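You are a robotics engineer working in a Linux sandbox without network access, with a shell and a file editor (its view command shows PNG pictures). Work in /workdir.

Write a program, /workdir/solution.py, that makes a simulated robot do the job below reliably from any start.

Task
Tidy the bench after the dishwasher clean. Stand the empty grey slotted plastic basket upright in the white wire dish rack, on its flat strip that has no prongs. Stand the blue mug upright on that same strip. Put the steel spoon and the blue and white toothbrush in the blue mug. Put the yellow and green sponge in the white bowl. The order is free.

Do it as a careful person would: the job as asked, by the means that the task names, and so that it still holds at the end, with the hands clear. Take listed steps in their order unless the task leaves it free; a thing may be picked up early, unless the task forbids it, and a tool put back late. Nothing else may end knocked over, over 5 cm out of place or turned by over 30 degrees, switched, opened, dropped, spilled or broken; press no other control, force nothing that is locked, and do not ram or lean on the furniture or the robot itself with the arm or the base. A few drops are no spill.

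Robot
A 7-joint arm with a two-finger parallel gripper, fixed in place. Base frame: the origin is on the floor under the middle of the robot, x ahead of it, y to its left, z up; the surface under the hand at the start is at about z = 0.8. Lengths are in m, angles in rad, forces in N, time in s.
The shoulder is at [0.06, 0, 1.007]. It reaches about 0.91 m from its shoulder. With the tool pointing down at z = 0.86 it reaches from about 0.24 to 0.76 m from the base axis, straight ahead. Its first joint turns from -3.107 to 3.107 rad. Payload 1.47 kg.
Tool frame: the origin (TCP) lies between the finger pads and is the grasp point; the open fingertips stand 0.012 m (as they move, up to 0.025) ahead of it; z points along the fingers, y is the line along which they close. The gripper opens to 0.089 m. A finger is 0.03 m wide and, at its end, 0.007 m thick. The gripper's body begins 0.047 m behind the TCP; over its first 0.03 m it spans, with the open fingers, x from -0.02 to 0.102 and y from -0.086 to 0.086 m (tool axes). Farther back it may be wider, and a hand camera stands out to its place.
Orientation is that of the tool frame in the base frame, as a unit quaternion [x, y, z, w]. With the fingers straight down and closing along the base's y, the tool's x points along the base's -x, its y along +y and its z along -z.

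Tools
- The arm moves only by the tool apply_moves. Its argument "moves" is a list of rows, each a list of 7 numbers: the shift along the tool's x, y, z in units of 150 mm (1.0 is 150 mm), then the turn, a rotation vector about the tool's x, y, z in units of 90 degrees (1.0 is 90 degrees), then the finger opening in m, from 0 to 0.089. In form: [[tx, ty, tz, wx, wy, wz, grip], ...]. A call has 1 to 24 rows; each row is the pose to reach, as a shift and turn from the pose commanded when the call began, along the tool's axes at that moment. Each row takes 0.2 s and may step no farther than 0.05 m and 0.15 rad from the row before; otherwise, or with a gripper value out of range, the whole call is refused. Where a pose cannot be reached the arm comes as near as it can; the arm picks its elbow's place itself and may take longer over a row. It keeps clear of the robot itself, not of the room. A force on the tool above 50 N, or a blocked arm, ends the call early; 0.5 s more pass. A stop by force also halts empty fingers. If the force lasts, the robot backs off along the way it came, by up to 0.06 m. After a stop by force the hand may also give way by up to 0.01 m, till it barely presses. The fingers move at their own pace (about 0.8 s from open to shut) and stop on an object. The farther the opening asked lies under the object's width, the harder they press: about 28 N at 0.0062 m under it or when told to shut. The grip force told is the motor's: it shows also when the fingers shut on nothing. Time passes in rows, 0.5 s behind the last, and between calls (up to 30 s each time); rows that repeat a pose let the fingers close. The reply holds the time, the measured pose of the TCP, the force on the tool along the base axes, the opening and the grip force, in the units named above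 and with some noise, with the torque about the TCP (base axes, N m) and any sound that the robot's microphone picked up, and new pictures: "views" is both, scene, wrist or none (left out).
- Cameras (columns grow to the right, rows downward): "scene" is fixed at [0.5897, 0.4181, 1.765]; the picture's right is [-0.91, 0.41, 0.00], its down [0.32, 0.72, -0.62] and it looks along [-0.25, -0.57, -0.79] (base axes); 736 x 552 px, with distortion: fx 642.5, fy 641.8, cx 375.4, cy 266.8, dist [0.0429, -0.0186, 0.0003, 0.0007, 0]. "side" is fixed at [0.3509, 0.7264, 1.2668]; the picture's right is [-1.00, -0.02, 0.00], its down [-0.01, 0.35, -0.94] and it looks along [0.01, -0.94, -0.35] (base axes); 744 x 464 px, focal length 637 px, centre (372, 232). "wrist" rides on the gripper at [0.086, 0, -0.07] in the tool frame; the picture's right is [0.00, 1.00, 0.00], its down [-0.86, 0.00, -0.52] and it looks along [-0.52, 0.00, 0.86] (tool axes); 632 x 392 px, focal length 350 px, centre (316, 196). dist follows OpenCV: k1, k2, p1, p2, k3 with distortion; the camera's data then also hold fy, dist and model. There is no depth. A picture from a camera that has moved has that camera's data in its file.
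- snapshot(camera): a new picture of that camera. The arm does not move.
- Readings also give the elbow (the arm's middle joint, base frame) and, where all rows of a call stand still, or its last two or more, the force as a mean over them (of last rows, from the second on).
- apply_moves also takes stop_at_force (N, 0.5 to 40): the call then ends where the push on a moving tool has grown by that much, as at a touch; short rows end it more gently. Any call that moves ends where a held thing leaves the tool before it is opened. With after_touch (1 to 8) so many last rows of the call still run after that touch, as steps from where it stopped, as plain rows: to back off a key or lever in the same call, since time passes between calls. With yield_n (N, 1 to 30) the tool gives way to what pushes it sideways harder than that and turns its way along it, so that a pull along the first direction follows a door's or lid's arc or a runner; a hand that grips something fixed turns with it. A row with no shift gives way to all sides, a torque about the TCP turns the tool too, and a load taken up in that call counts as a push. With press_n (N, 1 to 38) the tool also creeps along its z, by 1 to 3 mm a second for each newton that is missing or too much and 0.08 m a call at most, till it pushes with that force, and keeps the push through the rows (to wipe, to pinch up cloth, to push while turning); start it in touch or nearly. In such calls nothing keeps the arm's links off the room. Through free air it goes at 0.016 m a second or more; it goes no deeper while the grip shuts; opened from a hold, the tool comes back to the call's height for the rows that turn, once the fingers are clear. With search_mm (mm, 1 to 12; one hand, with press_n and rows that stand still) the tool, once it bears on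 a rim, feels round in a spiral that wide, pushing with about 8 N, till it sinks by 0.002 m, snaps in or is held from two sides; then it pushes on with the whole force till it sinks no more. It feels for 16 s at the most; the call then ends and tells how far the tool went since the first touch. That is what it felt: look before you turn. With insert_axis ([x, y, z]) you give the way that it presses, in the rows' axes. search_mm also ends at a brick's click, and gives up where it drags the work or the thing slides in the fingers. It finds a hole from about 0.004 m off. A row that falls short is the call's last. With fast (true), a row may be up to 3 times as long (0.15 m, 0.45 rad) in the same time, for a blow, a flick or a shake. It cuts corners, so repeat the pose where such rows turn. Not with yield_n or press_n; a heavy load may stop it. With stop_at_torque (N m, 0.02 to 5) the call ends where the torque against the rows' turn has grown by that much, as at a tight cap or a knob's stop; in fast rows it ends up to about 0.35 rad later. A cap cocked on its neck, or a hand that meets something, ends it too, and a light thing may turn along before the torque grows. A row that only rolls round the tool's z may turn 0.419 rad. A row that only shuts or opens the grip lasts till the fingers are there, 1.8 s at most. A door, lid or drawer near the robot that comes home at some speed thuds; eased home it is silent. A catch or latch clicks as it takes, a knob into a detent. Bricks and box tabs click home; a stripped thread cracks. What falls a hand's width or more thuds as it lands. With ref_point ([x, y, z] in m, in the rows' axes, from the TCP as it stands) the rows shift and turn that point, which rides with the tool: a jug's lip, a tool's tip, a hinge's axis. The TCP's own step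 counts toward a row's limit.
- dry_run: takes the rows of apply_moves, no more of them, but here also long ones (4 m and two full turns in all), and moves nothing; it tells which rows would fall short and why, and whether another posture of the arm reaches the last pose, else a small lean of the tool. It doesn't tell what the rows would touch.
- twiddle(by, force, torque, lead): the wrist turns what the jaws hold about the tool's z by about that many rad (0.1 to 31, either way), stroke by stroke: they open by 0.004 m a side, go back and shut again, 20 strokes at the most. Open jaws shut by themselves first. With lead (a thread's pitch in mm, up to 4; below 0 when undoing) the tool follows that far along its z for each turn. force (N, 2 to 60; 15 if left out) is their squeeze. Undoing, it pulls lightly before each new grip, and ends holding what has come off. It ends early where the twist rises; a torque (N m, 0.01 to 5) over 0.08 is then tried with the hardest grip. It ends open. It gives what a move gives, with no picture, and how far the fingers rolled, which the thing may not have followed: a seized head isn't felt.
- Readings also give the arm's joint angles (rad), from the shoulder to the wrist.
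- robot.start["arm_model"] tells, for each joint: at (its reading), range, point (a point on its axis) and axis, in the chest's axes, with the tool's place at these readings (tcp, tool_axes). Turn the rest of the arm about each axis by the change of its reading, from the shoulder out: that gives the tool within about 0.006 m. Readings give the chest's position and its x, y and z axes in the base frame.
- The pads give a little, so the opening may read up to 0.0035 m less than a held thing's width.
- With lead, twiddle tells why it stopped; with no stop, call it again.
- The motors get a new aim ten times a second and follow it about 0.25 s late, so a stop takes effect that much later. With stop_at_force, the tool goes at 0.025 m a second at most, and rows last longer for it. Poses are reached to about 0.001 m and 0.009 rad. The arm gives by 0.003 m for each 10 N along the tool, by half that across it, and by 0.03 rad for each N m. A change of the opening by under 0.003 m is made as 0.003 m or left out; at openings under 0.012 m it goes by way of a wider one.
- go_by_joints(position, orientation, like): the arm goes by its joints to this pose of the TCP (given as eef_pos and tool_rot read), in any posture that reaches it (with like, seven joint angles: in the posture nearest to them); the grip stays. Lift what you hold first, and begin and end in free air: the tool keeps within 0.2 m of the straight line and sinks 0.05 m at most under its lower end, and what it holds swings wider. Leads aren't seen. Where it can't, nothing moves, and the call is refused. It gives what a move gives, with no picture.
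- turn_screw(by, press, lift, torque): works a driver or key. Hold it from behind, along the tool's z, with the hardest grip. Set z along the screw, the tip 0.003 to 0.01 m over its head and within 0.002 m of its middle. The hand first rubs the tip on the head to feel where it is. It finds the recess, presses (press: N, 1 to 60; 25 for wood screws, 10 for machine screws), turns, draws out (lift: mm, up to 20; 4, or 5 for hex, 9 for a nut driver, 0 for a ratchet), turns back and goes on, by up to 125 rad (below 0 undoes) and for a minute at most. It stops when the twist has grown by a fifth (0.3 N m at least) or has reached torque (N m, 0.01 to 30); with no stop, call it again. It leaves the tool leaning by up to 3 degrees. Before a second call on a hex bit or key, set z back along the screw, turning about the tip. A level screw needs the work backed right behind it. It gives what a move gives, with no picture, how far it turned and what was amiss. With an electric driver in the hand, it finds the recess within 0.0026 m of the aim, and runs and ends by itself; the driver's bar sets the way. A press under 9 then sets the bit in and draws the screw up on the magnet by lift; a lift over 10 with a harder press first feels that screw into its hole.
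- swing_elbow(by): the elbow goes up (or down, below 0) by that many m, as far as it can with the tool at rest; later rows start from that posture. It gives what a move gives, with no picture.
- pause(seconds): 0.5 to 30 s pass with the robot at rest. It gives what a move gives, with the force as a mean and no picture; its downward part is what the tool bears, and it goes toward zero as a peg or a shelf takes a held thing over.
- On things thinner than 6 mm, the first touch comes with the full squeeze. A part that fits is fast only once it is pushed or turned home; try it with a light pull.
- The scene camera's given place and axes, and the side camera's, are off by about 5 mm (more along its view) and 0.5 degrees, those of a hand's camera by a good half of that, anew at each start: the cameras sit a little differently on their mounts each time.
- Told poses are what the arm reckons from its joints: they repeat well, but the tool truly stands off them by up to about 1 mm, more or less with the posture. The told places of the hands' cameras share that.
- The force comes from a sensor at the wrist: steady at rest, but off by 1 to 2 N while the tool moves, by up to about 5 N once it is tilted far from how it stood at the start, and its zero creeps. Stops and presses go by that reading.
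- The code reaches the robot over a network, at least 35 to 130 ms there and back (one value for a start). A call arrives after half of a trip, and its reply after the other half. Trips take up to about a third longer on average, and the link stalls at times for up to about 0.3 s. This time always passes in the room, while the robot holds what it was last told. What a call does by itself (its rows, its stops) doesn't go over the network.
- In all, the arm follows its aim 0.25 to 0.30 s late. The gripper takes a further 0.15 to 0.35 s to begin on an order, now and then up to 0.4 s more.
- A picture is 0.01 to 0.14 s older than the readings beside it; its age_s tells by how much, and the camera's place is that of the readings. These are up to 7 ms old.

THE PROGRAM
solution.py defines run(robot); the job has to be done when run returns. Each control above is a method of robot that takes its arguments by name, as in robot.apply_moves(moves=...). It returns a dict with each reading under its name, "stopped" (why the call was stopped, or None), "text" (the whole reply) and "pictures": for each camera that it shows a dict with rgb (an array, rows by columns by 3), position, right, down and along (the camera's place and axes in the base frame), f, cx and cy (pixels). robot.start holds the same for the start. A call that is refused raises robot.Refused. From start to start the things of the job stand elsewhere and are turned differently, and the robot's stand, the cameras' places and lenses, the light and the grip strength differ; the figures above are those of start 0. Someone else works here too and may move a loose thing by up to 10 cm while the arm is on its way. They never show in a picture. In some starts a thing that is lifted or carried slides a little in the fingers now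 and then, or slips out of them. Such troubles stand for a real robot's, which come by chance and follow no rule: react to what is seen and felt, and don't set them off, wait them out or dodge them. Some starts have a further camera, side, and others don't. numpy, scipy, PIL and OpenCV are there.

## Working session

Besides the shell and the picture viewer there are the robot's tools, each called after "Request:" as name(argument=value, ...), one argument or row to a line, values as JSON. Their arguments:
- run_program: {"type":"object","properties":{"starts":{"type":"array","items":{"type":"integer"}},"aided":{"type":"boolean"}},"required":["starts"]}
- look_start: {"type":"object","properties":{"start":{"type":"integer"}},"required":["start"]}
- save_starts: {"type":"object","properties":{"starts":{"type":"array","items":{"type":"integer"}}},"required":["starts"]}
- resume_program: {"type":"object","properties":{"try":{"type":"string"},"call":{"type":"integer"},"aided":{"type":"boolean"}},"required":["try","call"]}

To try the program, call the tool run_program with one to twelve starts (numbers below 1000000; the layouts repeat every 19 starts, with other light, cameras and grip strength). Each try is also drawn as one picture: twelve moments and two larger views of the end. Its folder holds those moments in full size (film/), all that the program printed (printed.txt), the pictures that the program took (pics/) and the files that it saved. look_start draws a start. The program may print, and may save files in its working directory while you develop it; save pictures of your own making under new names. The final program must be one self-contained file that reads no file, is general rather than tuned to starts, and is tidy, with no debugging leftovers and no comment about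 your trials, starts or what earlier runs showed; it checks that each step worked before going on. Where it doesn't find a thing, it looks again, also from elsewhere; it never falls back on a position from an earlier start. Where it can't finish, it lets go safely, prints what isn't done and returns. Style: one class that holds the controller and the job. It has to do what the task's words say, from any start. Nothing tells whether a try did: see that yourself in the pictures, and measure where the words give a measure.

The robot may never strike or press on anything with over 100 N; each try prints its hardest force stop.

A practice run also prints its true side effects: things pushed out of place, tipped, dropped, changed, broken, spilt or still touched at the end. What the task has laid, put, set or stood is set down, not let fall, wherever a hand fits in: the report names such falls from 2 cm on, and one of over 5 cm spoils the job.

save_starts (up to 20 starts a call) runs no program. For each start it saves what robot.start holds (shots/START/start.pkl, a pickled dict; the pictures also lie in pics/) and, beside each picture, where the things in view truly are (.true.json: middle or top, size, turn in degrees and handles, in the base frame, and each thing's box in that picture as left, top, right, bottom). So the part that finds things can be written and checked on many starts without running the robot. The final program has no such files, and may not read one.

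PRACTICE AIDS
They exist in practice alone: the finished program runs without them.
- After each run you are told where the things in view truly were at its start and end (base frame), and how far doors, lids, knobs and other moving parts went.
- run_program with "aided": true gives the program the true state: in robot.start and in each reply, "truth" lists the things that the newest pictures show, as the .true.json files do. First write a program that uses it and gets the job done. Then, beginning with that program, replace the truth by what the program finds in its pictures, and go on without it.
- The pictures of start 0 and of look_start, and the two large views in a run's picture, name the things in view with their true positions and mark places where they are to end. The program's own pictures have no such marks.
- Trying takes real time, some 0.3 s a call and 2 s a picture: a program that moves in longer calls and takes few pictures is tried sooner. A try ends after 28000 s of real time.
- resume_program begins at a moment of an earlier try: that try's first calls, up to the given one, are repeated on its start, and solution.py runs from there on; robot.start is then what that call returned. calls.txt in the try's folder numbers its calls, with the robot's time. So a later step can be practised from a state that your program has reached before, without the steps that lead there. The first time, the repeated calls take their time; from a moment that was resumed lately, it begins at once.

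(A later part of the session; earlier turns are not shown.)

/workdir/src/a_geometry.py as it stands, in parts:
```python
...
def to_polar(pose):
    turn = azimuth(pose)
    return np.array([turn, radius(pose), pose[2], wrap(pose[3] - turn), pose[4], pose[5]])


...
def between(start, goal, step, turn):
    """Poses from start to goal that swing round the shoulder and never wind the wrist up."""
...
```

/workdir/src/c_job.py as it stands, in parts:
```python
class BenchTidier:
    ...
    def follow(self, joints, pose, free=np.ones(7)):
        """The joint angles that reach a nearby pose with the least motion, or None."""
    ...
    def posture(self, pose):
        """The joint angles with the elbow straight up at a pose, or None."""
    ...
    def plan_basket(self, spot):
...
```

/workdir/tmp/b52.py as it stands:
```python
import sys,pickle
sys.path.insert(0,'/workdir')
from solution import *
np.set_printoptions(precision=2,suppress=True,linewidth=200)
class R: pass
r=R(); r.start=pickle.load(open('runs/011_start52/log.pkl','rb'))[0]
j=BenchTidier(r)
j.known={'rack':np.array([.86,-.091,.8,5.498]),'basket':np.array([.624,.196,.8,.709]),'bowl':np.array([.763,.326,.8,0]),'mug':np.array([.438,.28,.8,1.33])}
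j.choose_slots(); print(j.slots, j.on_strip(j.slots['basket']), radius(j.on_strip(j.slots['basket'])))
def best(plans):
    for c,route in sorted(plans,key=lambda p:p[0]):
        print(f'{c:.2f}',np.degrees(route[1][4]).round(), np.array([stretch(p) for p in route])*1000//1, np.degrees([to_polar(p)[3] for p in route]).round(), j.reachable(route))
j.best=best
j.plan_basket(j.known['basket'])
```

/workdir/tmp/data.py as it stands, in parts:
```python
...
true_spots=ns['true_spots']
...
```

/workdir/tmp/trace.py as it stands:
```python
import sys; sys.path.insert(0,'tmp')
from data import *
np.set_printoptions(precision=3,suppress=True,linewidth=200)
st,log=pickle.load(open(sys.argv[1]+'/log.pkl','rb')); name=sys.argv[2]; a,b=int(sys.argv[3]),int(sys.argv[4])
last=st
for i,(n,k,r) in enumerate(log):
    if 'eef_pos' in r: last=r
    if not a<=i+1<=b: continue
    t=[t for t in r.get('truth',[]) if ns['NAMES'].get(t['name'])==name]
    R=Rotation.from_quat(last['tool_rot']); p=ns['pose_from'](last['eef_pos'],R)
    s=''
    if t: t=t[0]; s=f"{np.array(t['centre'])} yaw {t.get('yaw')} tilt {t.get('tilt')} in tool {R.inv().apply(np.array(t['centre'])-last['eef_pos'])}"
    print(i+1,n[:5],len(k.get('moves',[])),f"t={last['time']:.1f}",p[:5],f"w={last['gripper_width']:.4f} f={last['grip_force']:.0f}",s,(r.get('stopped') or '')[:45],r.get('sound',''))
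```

View /workdir/runs/011_start52/film.png

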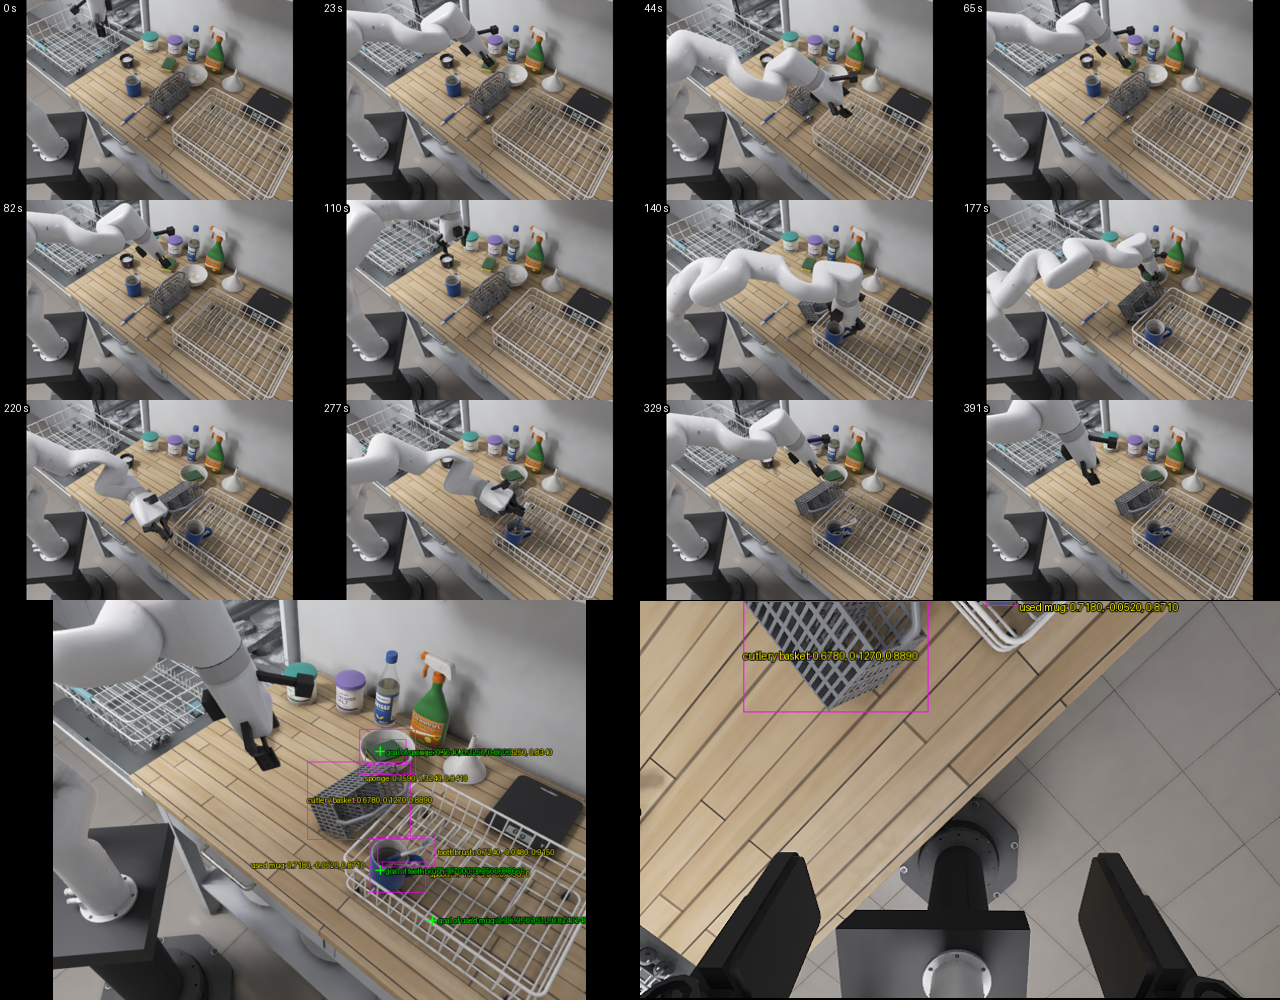

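```bash
cd /workdir && cat >> tmp/b52.py <<'E'
def best(plans):
    for c,route in sorted(plans,key=lambda p:p[0])[:2]:
        print('route')
        joints=j.posture(route[0])
        for s,g in zip(route,route[1:]):
            for p in between(s,g,.06,.2):
                joints=j.follow(joints,p); print(to_polar(p),joints)
                if joints is None: break
            if joints is None: break
j.best=best
j.plan_basket(j.known['basket'])
E
python3 tmp/b52.py | tail -42; python3 tmp/trace.py runs/011_start52 basket 62 84 | cut -c1-190
```

```text
[0.33 0.6  1.01 0.37 0.79 0.  ] [ 0.31  0.04  0.01  2.14  0.92  0.35 -1.17]
[0.33 0.6  0.97 0.37 0.79 0.  ] [ 0.31  0.11  0.03  2.15  1.1   0.29 -1.36]
[0.33 0.6  1.   0.37 0.79 0.  ] [ 0.31  0.06  0.01  2.14  0.96  0.33 -1.21]
[0.33 0.6  1.05 0.37 0.79 0.  ] [ 0.32 -0.   -0.01  2.11  0.79  0.41 -1.04]
[0.33 0.6  1.09 0.37 0.79 0.  ] [ 0.31 -0.05 -0.02  2.05  0.66  0.5  -0.91]
[0.33 0.6  1.13 0.37 0.79 0.  ] [ 0.3  -0.07 -0.03  1.96  0.57  0.59 -0.81]
[0.28 0.61 1.13 0.25 0.81 0.03] [ 0.27 -0.04 -0.03  1.96  0.52  0.51 -0.67]
[0.23 0.62 1.13 0.13 0.83 0.07] [ 0.25 -0.01 -0.04  1.95  0.44  0.42 -0.51]
[0.18 0.64 1.13 0.   0.85 0.1 ] [ 0.23  0.02 -0.05  1.94  0.32  0.34 -0.31]
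[ 0.13  0.65  1.13 -0.12  0.88  0.13] [ 0.22  0.06 -0.09  1.92  0.15  0.28 -0.06]
[ 0.08  0.67  1.13 -0.25  0.9   0.16] [ 0.22  0.1  -0.15  1.89 -0.07  0.24  0.23]
[ 0.03  0.68  1.13 -0.37  0.92  0.2 ] [ 0.26  0.15 -0.25  1.85 -0.29  0.23  0.53]
[-0.03  0.69  1.13 -0.49  0.95  0.23] [ 0.31  0.2  -0.37  1.78 -0.48  0.25  0.8 ]
[-0.08  0.71  1.13 -0.62  0.97  0.26] [ 0.36  0.27 -0.47  1.71 -0.6   0.29  1.01]
[-0.13  0.72  1.13 -0.74  0.99  0.3 ] [ 0.38  0.34 -0.56  1.63 -0.67  0.35  1.18]
[-0.18  0.74  1.13 -0.86  1.01  0.33] [ 0.39  0.42 -0.63  1.53 -0.69  0.42  1.3 ]
[-0.2   0.75  1.1  -0.76  0.94  0.22] [ 0.27  0.51 -0.52  1.43 -0.53  0.48  1.14]
[-0.21  0.77  1.07 -0.66  0.86  0.11] [ 0.17  0.62 -0.43  1.3  -0.41  0.57  0.99]
[-0.23  0.79  1.04 -0.56  0.79  0.  ] [ 0.08  0.75 -0.36  1.11 -0.33  0.7   0.86]
[-0.23  0.79  1.   -0.56  0.79  0.  ] [ 0.09  0.78 -0.38  1.19 -0.36  0.61  0.92]
route
[0.33 0.6  1.05 0.37 0.61 0.  ] [ 0.27  0.03  0.01  1.98  0.43  0.61 -0.72]
[0.33 0.6  1.01 0.37 0.61 0.  ] [ 0.28  0.07  0.01  2.05  0.5   0.51 -0.79]
[0.33 0.6  0.97 0.37 0.61 0.  ] [ 0.28  0.12  0.03  2.1   0.58  0.41 -0.88]
[0.33 0.6  1.   0.37 0.61 0.  ] [ 0.28  0.08  0.01  2.06  0.52  0.48 -0.81]
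[0.33 0.6  1.05 0.37 0.61 0.  ] [ 0.28  0.04 -0.    1.99  0.44  0.59 -0.73]
[0.33 0.6  1.09 0.37 0.61 0.  ] [ 0.28  0.01 -0.01  1.91  0.39  0.7  -0.67]
[0.33 0.6  1.13 0.37 0.61 0.  ] [ 0.28 -0.   -0.01  1.8   0.35  0.81 -0.62]
[0.28 0.61 1.13 0.25 0.64 0.04] [ 0.26  0.02 -0.03  1.79  0.33  0.74 -0.5 ]
[0.23 0.62 1.13 0.13 0.67 0.07] [ 0.24  0.04 -0.05  1.79  0.29  0.67 -0.37]
[0.18 0.64 1.13 0.01 0.7  0.11] [ 0.23  0.07 -0.08  1.79  0.24  0.6  -0.22]
[ 0.13  0.65  1.13 -0.12  0.73  0.14] [ 0.22  0.1  -0.11  1.78  0.17  0.53 -0.06]
[ 0.08  0.67  1.13 -0.24  0.76  0.18] [ 0.22  0.13 -0.15  1.76  0.07  0.47  0.12]
[ 0.03  0.68  1.13 -0.36  0.79  0.22] [ 0.23  0.17 -0.21  1.74 -0.04  0.43  0.32]
[-0.03  0.69  1.13 -0.49  0.82  0.25] [ 0.25  0.22 -0.29  1.7  -0.17  0.4   0.53]
[-0.08  0.71  1.13 -0.61  0.85  0.29] [ 0.29  0.27 -0.39  1.65 -0.29  0.39  0.73]
[-0.13  0.72  1.13 -0.73  0.88  0.32] [ 0.32  0.34 -0.48  1.59 -0.38  0.4   0.92]
[-0.18  0.74  1.13 -0.86  0.91  0.36] [ 0.34  0.42 -0.58  1.51 -0.44  0.43  1.08]
[-0.2   0.75  1.1  -0.76  0.81  0.24] [ 0.21  0.52 -0.47  1.36 -0.28  0.57  0.92]
[-0.21  0.77  1.07 -0.66  0.71  0.12] [ 0.11  0.67 -0.39  1.14 -0.17  0.75  0.79]
[-0.23  0.79  1.04 -0.56  0.61  0.  ] [ 0.    0.89 -0.34  0.78 -0.11  0.99  0.67]
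[-0.23  0.79  1.   -0.56  0.61  0.  ] [ 0.03  0.87 -0.35  0.93 -0.12  0.87  0.71]
62 apply 15 t=104.4 [0.422 0.256 1.099 0.613 0.541] w=0.0888 f=0 [0.623 0.196 0.891] yaw -50.0 tilt 0 in tool [0.003 0.165 0.245]  
63 apply 1 t=105.2 [0.423 0.255 1.101 0.611 0.542] w=0.0888 f=0 [0.623 0.196 0.891] yaw -50.0 tilt 0 in tool [0.003 0.164 0.246]  
64 snaps 0 t=105.2 [0.423 0.255 1.101 0.611 0.542] w=0.0888 f=0 [0.623 0.196 0.891] yaw -50.0 tilt 0 in tool [0.003 0.164 0.246]  
65 apply 14 t=110.3 [ 0.467  0.299  1.08   2.129 -0.006] w=0.0888 f=0 [0.623 0.196 0.891] yaw -50.0 tilt 0 in tool [-0.169  0.079  0.189]  
66 apply 3 t=111.5 [0.468 0.299 0.996 2.119 0.002] w=0.0888 f=0 [0.623 0.196 0.891] yaw -50.0 tilt 0 in tool [-0.169  0.079  0.105]  
67 snaps 0 t=111.5 [0.468 0.299 0.996 2.119 0.002] w=0.0888 f=0 [0.623 0.196 0.891] yaw -50.0 tilt 0 in tool [-0.169  0.079  0.105]  
68 apply 14 t=115.3 [0.464 0.294 0.927 2.113 0.002] w=0.0396 f=0 [0.623 0.196 0.891] yaw -50.0 tilt 0 in tool [-0.166  0.086  0.036]  
69 snaps 0 t=115.3 [0.464 0.294 0.927 2.113 0.002] w=0.0396 f=0 [0.623 0.196 0.891] yaw -50.0 tilt 0 in tool [-0.166  0.086  0.036]  
70 apply 11 t=118.6 [0.463 0.293 0.877 2.113 0.002] w=0.0396 f=0 [0.623 0.196 0.891] yaw -50.0 tilt 0 in tool [-0.166  0.087 -0.014]  
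71 apply 3 t=120.4 [ 0.464  0.293  0.878  2.119 -0.003] w=0.0080 f=28 [0.623 0.196 0.891] yaw -50.0 tilt 0 in tool [-0.166  0.085 -0.012]  
72 apply 24 t=125.9 [ 0.722 -0.077  1.045  0.758  0.323] w=0.0080 f=28 [0.693 0.12  0.891] yaw -45.0 tilt 53 in tool [ 0.06  -0.217  0.112]  
73 apply 19 t=130.4 [ 0.723 -0.076  0.951  0.7    0.005] w=0.0080 f=28 [0.693 0.12  0.891] yaw -45.0 tilt 53 in tool [ 0.103 -0.169  0.062]  
74 apply 9 t=132.8 [ 0.723 -0.077  0.909  0.7   -0.003] w=0.0080 f=28 [0.693 0.12  0.891] yaw -45.0 tilt 53 in tool [ 0.104 -0.17   0.017]  
75 apply 10 t=134.7 [ 0.722 -0.077  0.902  0.702 -0.001] w=0.0080 f=28 [0.693 0.12  0.891] yaw -45.0 tilt 53 in tool [ 0.105 -0.169  0.012] stopped in row 6: the force on the tool chang 
76 apply 3 t=136.5 [ 0.722 -0.077  0.902  0.702 -0.001] w=0.0296 f=0 [0.693 0.12  0.891] yaw -45.0 tilt 53 in tool [ 0.105 -0.169  0.012]  
77 apply 5 t=138.2 [ 0.722 -0.076  0.972  0.701  0.029] w=0.0296 f=0 [0.693 0.12  0.891] yaw -45.0 tilt 53 in tool [ 0.102 -0.171  0.079]  
78 apply 3 t=140.4 [ 0.722 -0.076  0.972  0.701  0.029] w=0.0888 f=0 [0.693 0.12  0.891] yaw -45.0 tilt 53 in tool [ 0.102 -0.171  0.079]  
79 apply 16 t=144.2 [ 0.716 -0.074  1.1   -0.11   0.788] w=0.0888 f=0 [0.693 0.12  0.891] yaw -45.0 tilt 53 in tool [-0.179 -0.191  0.116]  
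80 apply 1 t=145.0 [ 0.715 -0.075  1.101 -0.107  0.788] w=0.0888 f=0 [0.693 0.12  0.891] yaw -45.0 tilt 53 in tool [-0.179 -0.192  0.117]  
81 snaps 0 t=145.0 [ 0.715 -0.075  1.101 -0.107  0.788] w=0.0888 f=0 [0.693 0.12  0.891] yaw -45.0 tilt 53 in tool [-0.179 -0.192  0.117]  
82 apply 3 t=148.3 [ 0.66  -0.047  1.1   -0.081  0.539] w=0.0888 f=0 [0.693 0.12  0.891] yaw -45.0 tilt 53 in tool [-0.09  -0.169  0.19 ]  
83 apply 1 t=149.1 [ 0.661 -0.047  1.1   -0.081  0.539] w=0.0888 f=0 [0.693 0.12  0.891] yaw -45.0 tilt 53 in tool [-0.092 -0.169  0.189]  
84 snaps 0 t=149.1 [ 0.661 -0.047  1.1   -0.081  0.539] w=0.0888 f=0 [0.693 0.12  0.891] yaw -45.0 tilt 53 in tool [-0.092 -0.169  0.189]  
```

```bash
cd /workdir && cat tmp/data.py | head -30; cat > tmp/var.py <<'E'
import sys,glob,pickle,re
sys.path.insert(0,'/workdir')
from solution import *
np.set_printoptions(precision=3,suppress=True,linewidth=200)
S={}
for d in sorted(glob.glob('runs/0*_start*')):
    s=int(d.split('start')[1])
    if s in S: continue
    try: st=pickle.load(open(d+'/log.pkl','rb'))[0]
    except Exception as e: continue
    if not st.get('truth') or st['time']>1: continue
    S[s]=(true_spots(st['truth']),st)
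pickle.dump(S,open('tmp/starts.pkl','wb'))
for L in range(19):
    for s in sorted(S):
        if s%19==L:
            k=S[s][0]; print(L,s,*[f"{n[:2]} {k[n][[0,1,3]]}" for n in ('rack','basket','spoon') if n in k], S[s][1]['chest position'])
E
python3 tmp/var.py
```

```text
import sys,glob,json,pickle,os
sys.path.insert(0,'/workdir'); sys.path.insert(0,'/workdir/tmp')
import numpy as np, cv2
ns={}
exec(open('/workdir/src/a_geometry.py').read(),ns)
src=open('/workdir/src/z_aided.py').read()
exec(src[:src.index('class Aided')],ns)
true_spots=ns['true_spots']
def start(s):
    d=pickle.load(open(f'/workdir/shots/{s}/start.pkl','rb'))
    T=true_spots([t for f in glob.glob(f'/workdir/shots/{s}/pics/*.true.json') for t in json.load(open(f))['things']])
    return d,T
def runpics(path):
    st,log=pickle.load(open(path+'/log.pkl','rb')); out=[]; last=st
    for i,(n,k,r) in enumerate(log):
        if 'gripper_width' in r: last=r
        for c,p in r.get('pictures',{}).items():
            out.append(dict(i=i+1,cam=c,pic=p,T=true_spots(r.get('truth',[])),state=last))
    return st,out
exec(open('/workdir/src/b_vision.py').read(),ns)
from scipy.spatial.transform import Rotation
def view(pic,state,cam='wrist',rack=None):
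    hid=()
    if cam=='wrist': hid=ns['finger_outlines'](ns['pose_from'](state['eef_pos'],Rotation.from_quat(state['tool_rot'])),state['gripper_width'])
    if rack is not None: hid=list(hid)+[ns['placed'](ns['OUTLINES']['rack'],rack)]
    return ns['masked'](ns['classify'](pic),*hid)
SYM={'basket':2,'sponge':2,'bowl':1000}
def err(n,s,t):
    k=SYM.get(n,1); return np.linalg.norm(s[:2]-t[:2])*1000, abs(np.degrees(ns['wrap']((s[3]-t[3])*k)/k))
def draw(v,n,spot,im=None):
0 0 ra [ 0.49  -0.57  -1.571] ba [ 0.529 -0.202 -0.087] sp [ 0.369 -0.266 -0.07 ] [0.0001, 0.0001, 1.007]
0 19 ra [ 0.49  -0.57  -1.571] ba [ 0.529 -0.202 -0.087] sp [ 0.369 -0.266 -0.07 ] [0.0, 0.0001, 1.0069]
0 38 ra [ 0.49  -0.57  -1.571] ba [ 0.529 -0.202 -0.087] sp [ 0.369 -0.266 -0.07 ] [-0.0002, 0.0001, 1.0069]
1 1 ra [ 0.82   0.015 -0.785] ba [0.587 0.302 0.698] sp [0.52  0.144 0.716] [0.0001, -0.0001, 1.007]
1 20 ra [ 0.82   0.015 -0.785] ba [0.587 0.302 0.698] sp [0.52  0.144 0.716] [0.0001, 0.0001, 1.0069]
1 39 ra [ 0.82   0.015 -0.785] ba [0.587 0.302 0.698] sp [0.52  0.144 0.716] [0.0, -0.0002, 1.0072]
2 2 ra [ 0.856  0.05  -0.785] ba [0.623 0.337 0.698] sp [0.555 0.179 0.716] [-0.0, -0.0002, 1.0071]
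2 21 ra [ 0.856  0.05  -0.785] ba [0.623 0.337 0.698] sp [0.555 0.179 0.716] [0.0001, 0.0002, 1.0069]
2 40 ra [ 0.856  0.05  -0.785] ba [0.623 0.337 0.698] sp [0.555 0.179 0.716] [0.0, 0.0001, 1.007]
3 3 ra [ 0.785  0.05  -0.785] ba [0.552 0.337 0.698] sp [0.484 0.179 0.716] [-0.0001, 0.0, 1.007]
3 22 ra [ 0.785  0.05  -0.785] ba [0.552 0.337 0.698] sp [0.484 0.179 0.716] [0.0, -0.0001, 1.0071]
3 41 ra [ 0.785  0.05  -0.785] ba [0.552 0.337 0.698] sp [0.484 0.179 0.716] [0.0001, -0.0001, 1.0069]
4 4 ra [ 0.49  -0.67  -1.571] ba [ 0.529 -0.302 -0.087] sp [ 0.369 -0.366 -0.07 ] [0.0001, 0.0, 1.0071]
4 23 ra [ 0.49  -0.67  -1.571] ba [ 0.529 -0.302 -0.087] sp [ 0.369 -0.366 -0.07 ] [0.0, 0.0, 1.007]
4 42 ra [ 0.49  -0.67  -1.571] ba [ 0.529 -0.302 -0.087] sp [ 0.369 -0.366 -0.07 ] [0.0001, -0.0001, 1.007]
5 5 ra [ 0.49  -0.62  -1.571] ba [ 0.529 -0.252 -0.087] sp [ 0.369 -0.316 -0.07 ] [0.0, -0.0001, 1.007]
5 24 ra [ 0.49  -0.62  -1.571] ba [ 0.529 -0.252 -0.087] sp [ 0.369 -0.316 -0.07 ] [0.0001, -0.0, 1.0069]
5 43 ra [ 0.49  -0.62  -1.571] ba [ 0.529 -0.252 -0.087] sp [ 0.369 -0.316 -0.07 ] [-0.0001, -0.0, 1.0071]
6 6 ra [ 0.82   0.015 -0.785] ba [0.588 0.302 0.698] sp [0.52  0.144 0.716] [0.0001, -0.0, 1.007]
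6 25 ra [ 0.82   0.015 -0.785] ba [0.588 0.302 0.698] sp [0.52  0.144 0.716] [0.0001, 0.0001, 1.007]
6 44 ra [ 0.82   0.015 -0.785] ba [0.588 0.302 0.698] sp [0.52  0.144 0.716] [0.0002, 0.0, 1.0071]
7 7 ra [ 0.785 -0.021 -0.785] ba [0.552 0.267 0.698] sp [0.484 0.109 0.716] [-0.0, -0.0, 1.0071]
7 26 ra [ 0.785 -0.021 -0.785] ba [0.552 0.267 0.698] sp [0.484 0.109 0.716] [-0.0, -0.0001, 1.0072]
7 45 ra [ 0.785 -0.021 -0.785] ba [0.552 0.267 0.698] sp [0.484 0.109 0.716] [-0.0001, 0.0001, 1.0069]
8 8 ra [ 0.49  -0.57  -1.571] ba [ 0.529 -0.202 -0.087] sp [ 0.369 -0.266 -0.07 ] [-0.0001, 0.0001, 1.0071]
8 27 ra [ 0.49  -0.57  -1.571] ba [ 0.529 -0.202 -0.087] sp [ 0.369 -0.266 -0.07 ] [0.0001, 0.0001, 1.0069]
8 46 ra [ 0.49  -0.57  -1.571] ba [ 0.529 -0.202 -0.087] sp [ 0.369 -0.266 -0.07 ] [0.0001, 0.0001, 1.0071]
9 9 ra [ 0.785  0.05  -0.785] ba [0.552 0.337 0.698] sp [0.484 0.179 0.716] [-0.0, 0.0001, 1.0071]
9 28 ra [ 0.785  0.05  -0.785] ba [0.552 0.337 0.698] sp [0.484 0.179 0.716] [0.0001, -0.0, 1.007]
9 47 ra [ 0.785  0.05  -0.785] ba [0.552 0.337 0.698] sp [0.484 0.179 0.716] [-0.0, 0.0001, 1.007]
10 10 ra [ 0.856 -0.021 -0.785] ba [0.623 0.267 0.698] sp [0.555 0.109 0.716] [0.0, -0.0, 1.007]
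10 29 ra [ 0.856 -0.021 -0.785] ba [0.623 0.267 0.698] sp [0.555 0.109 0.716] [0.0, -0.0, 1.007]
10 48 ra [ 0.856 -0.021 -0.785] ba [0.623 0.266 0.698] sp [0.555 0.108 0.716] [0.0, -0.0001, 1.0069]
11 11 ra [ 0.856 -0.021 -0.785] ba [0.623 0.267 0.698] sp [0.555 0.109 0.716] [-0.0001, 0.0, 1.0069]
11 30 ra [ 0.856 -0.021 -0.785] ba [0.623 0.267 0.698] sp [0.555 0.109 0.716] [0.0002, -0.0002, 1.0069]
11 49 ra [ 0.856 -0.021 -0.785] ba [0.623 0.266 0.698] sp [0.555 0.108 0.716] [-0.0001, 0.0001, 1.0071]
12 12 ra [ 0.49  -0.62  -1.571] ba [ 0.542 -0.259  0.017] sp [ 0.37  -0.318  0.   ] [0.0002, 0.0001, 1.007]
12 31 ra [ 0.49  -0.62  -1.571] ba [ 0.542 -0.259  0.017] sp [ 0.37  -0.318  0.   ] [0.0001, -0.0, 1.0069]
12 50 ra [ 0.49  -0.62  -1.571] ba [ 0.542 -0.259  0.017] sp [ 0.37  -0.318  0.   ] [0.0001, 0.0001, 1.0072]
13 13 ra [ 0.82   0.085 -0.785] ba [0.587 0.373 0.698] sp [0.52  0.215 0.716] [0.0001, -0.0, 1.007]
13 32 ra [ 0.82   0.085 -0.785] ba [0.588 0.373 0.698] sp [0.52  0.215 0.716] [-0.0001, 0.0, 1.007]
13 51 ra [ 0.82   0.085 -0.785] ba [0.588 0.373 0.698] sp [0.52  0.215 0.716] [0.0002, 0.0, 1.007]
14 14 ra [ 0.856 -0.091 -0.785] ba [0.623 0.196 0.698] sp [0.555 0.038 0.716] [-0.0001, 0.0001, 1.007]
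14 33 ra [ 0.856 -0.092 -0.785] ba [0.623 0.196 0.698] sp [0.555 0.038 0.716] [0.0001, -0.0, 1.0068]
14 52 ra [ 0.856 -0.092 -0.785] ba [0.623 0.196 0.698] sp [0.555 0.038 0.716] [0.0, 0.0, 1.0069]
15 15 ra [ 0.553 -0.222 -1.501] ba [ 0.579  0.148 -0.087] sp [ 0.419  0.084 -0.07 ] [-0.0001, 0.0002, 1.0068]
15 34 ra [ 0.553 -0.222 -1.501] ba [ 0.579  0.148 -0.087] sp [ 0.419  0.084 -0.07 ] [0.0, 0.0, 1.0072]
15 53 ra [ 0.553 -0.222 -1.501] ba [ 0.579  0.148 -0.087] sp [ 0.419  0.084 -0.07 ] [-0.0001, -0.0002, 1.007]
16 16 ra [ 0.49  -0.57  -1.571] ba [ 0.529 -0.202 -0.087] sp [ 0.369 -0.266 -0.07 ] [-0.0, -0.0, 1.007]
16 35 ra [ 0.49  -0.57  -1.571] ba [ 0.529 -0.202 -0.087] sp [ 0.369 -0.266 -0.07 ] [0.0001, -0.0001, 1.0071]
16 54 ra [ 0.49  -0.57  -1.571] ba [ 0.529 -0.202 -0.087] sp [ 0.369 -0.266 -0.07 ] [0.0, 0.0001, 1.007]
17 17 ra [ 0.49  -0.52  -1.571] ba [ 0.529 -0.152 -0.087] sp [ 0.369 -0.216 -0.07 ] [-0.0002, -0.0, 1.007]
17 36 ra [ 0.49  -0.52  -1.571] ba [ 0.529 -0.152 -0.087] sp [ 0.369 -0.216 -0.07 ] [0.0, 0.0001, 1.007]
17 55 ra [ 0.49  -0.52  -1.571] ba [ 0.529 -0.152 -0.087] sp [ 0.369 -0.216 -0.07 ] [-0.0001, -0.0, 1.007]
18 18 ra [ 0.49  -0.62  -1.571] ba [ 0.529 -0.252 -0.087] sp [ 0.369 -0.316 -0.07 ] [0.0001, 0.0001, 1.0069]
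18 37 ra [ 0.49  -0.62  -1.571] ba [ 0.529 -0.252 -0.087] sp [ 0.369 -0.316 -0.07 ] [-0.0, -0.0001, 1.0068]
18 56 ra [ 0.49  -0.62  -1.571] ba [ 0.529 -0.252 -0.087] sp [ 0.369 -0.316 -0.07 ] [-0.0001, -0.0002, 1.0068]
```

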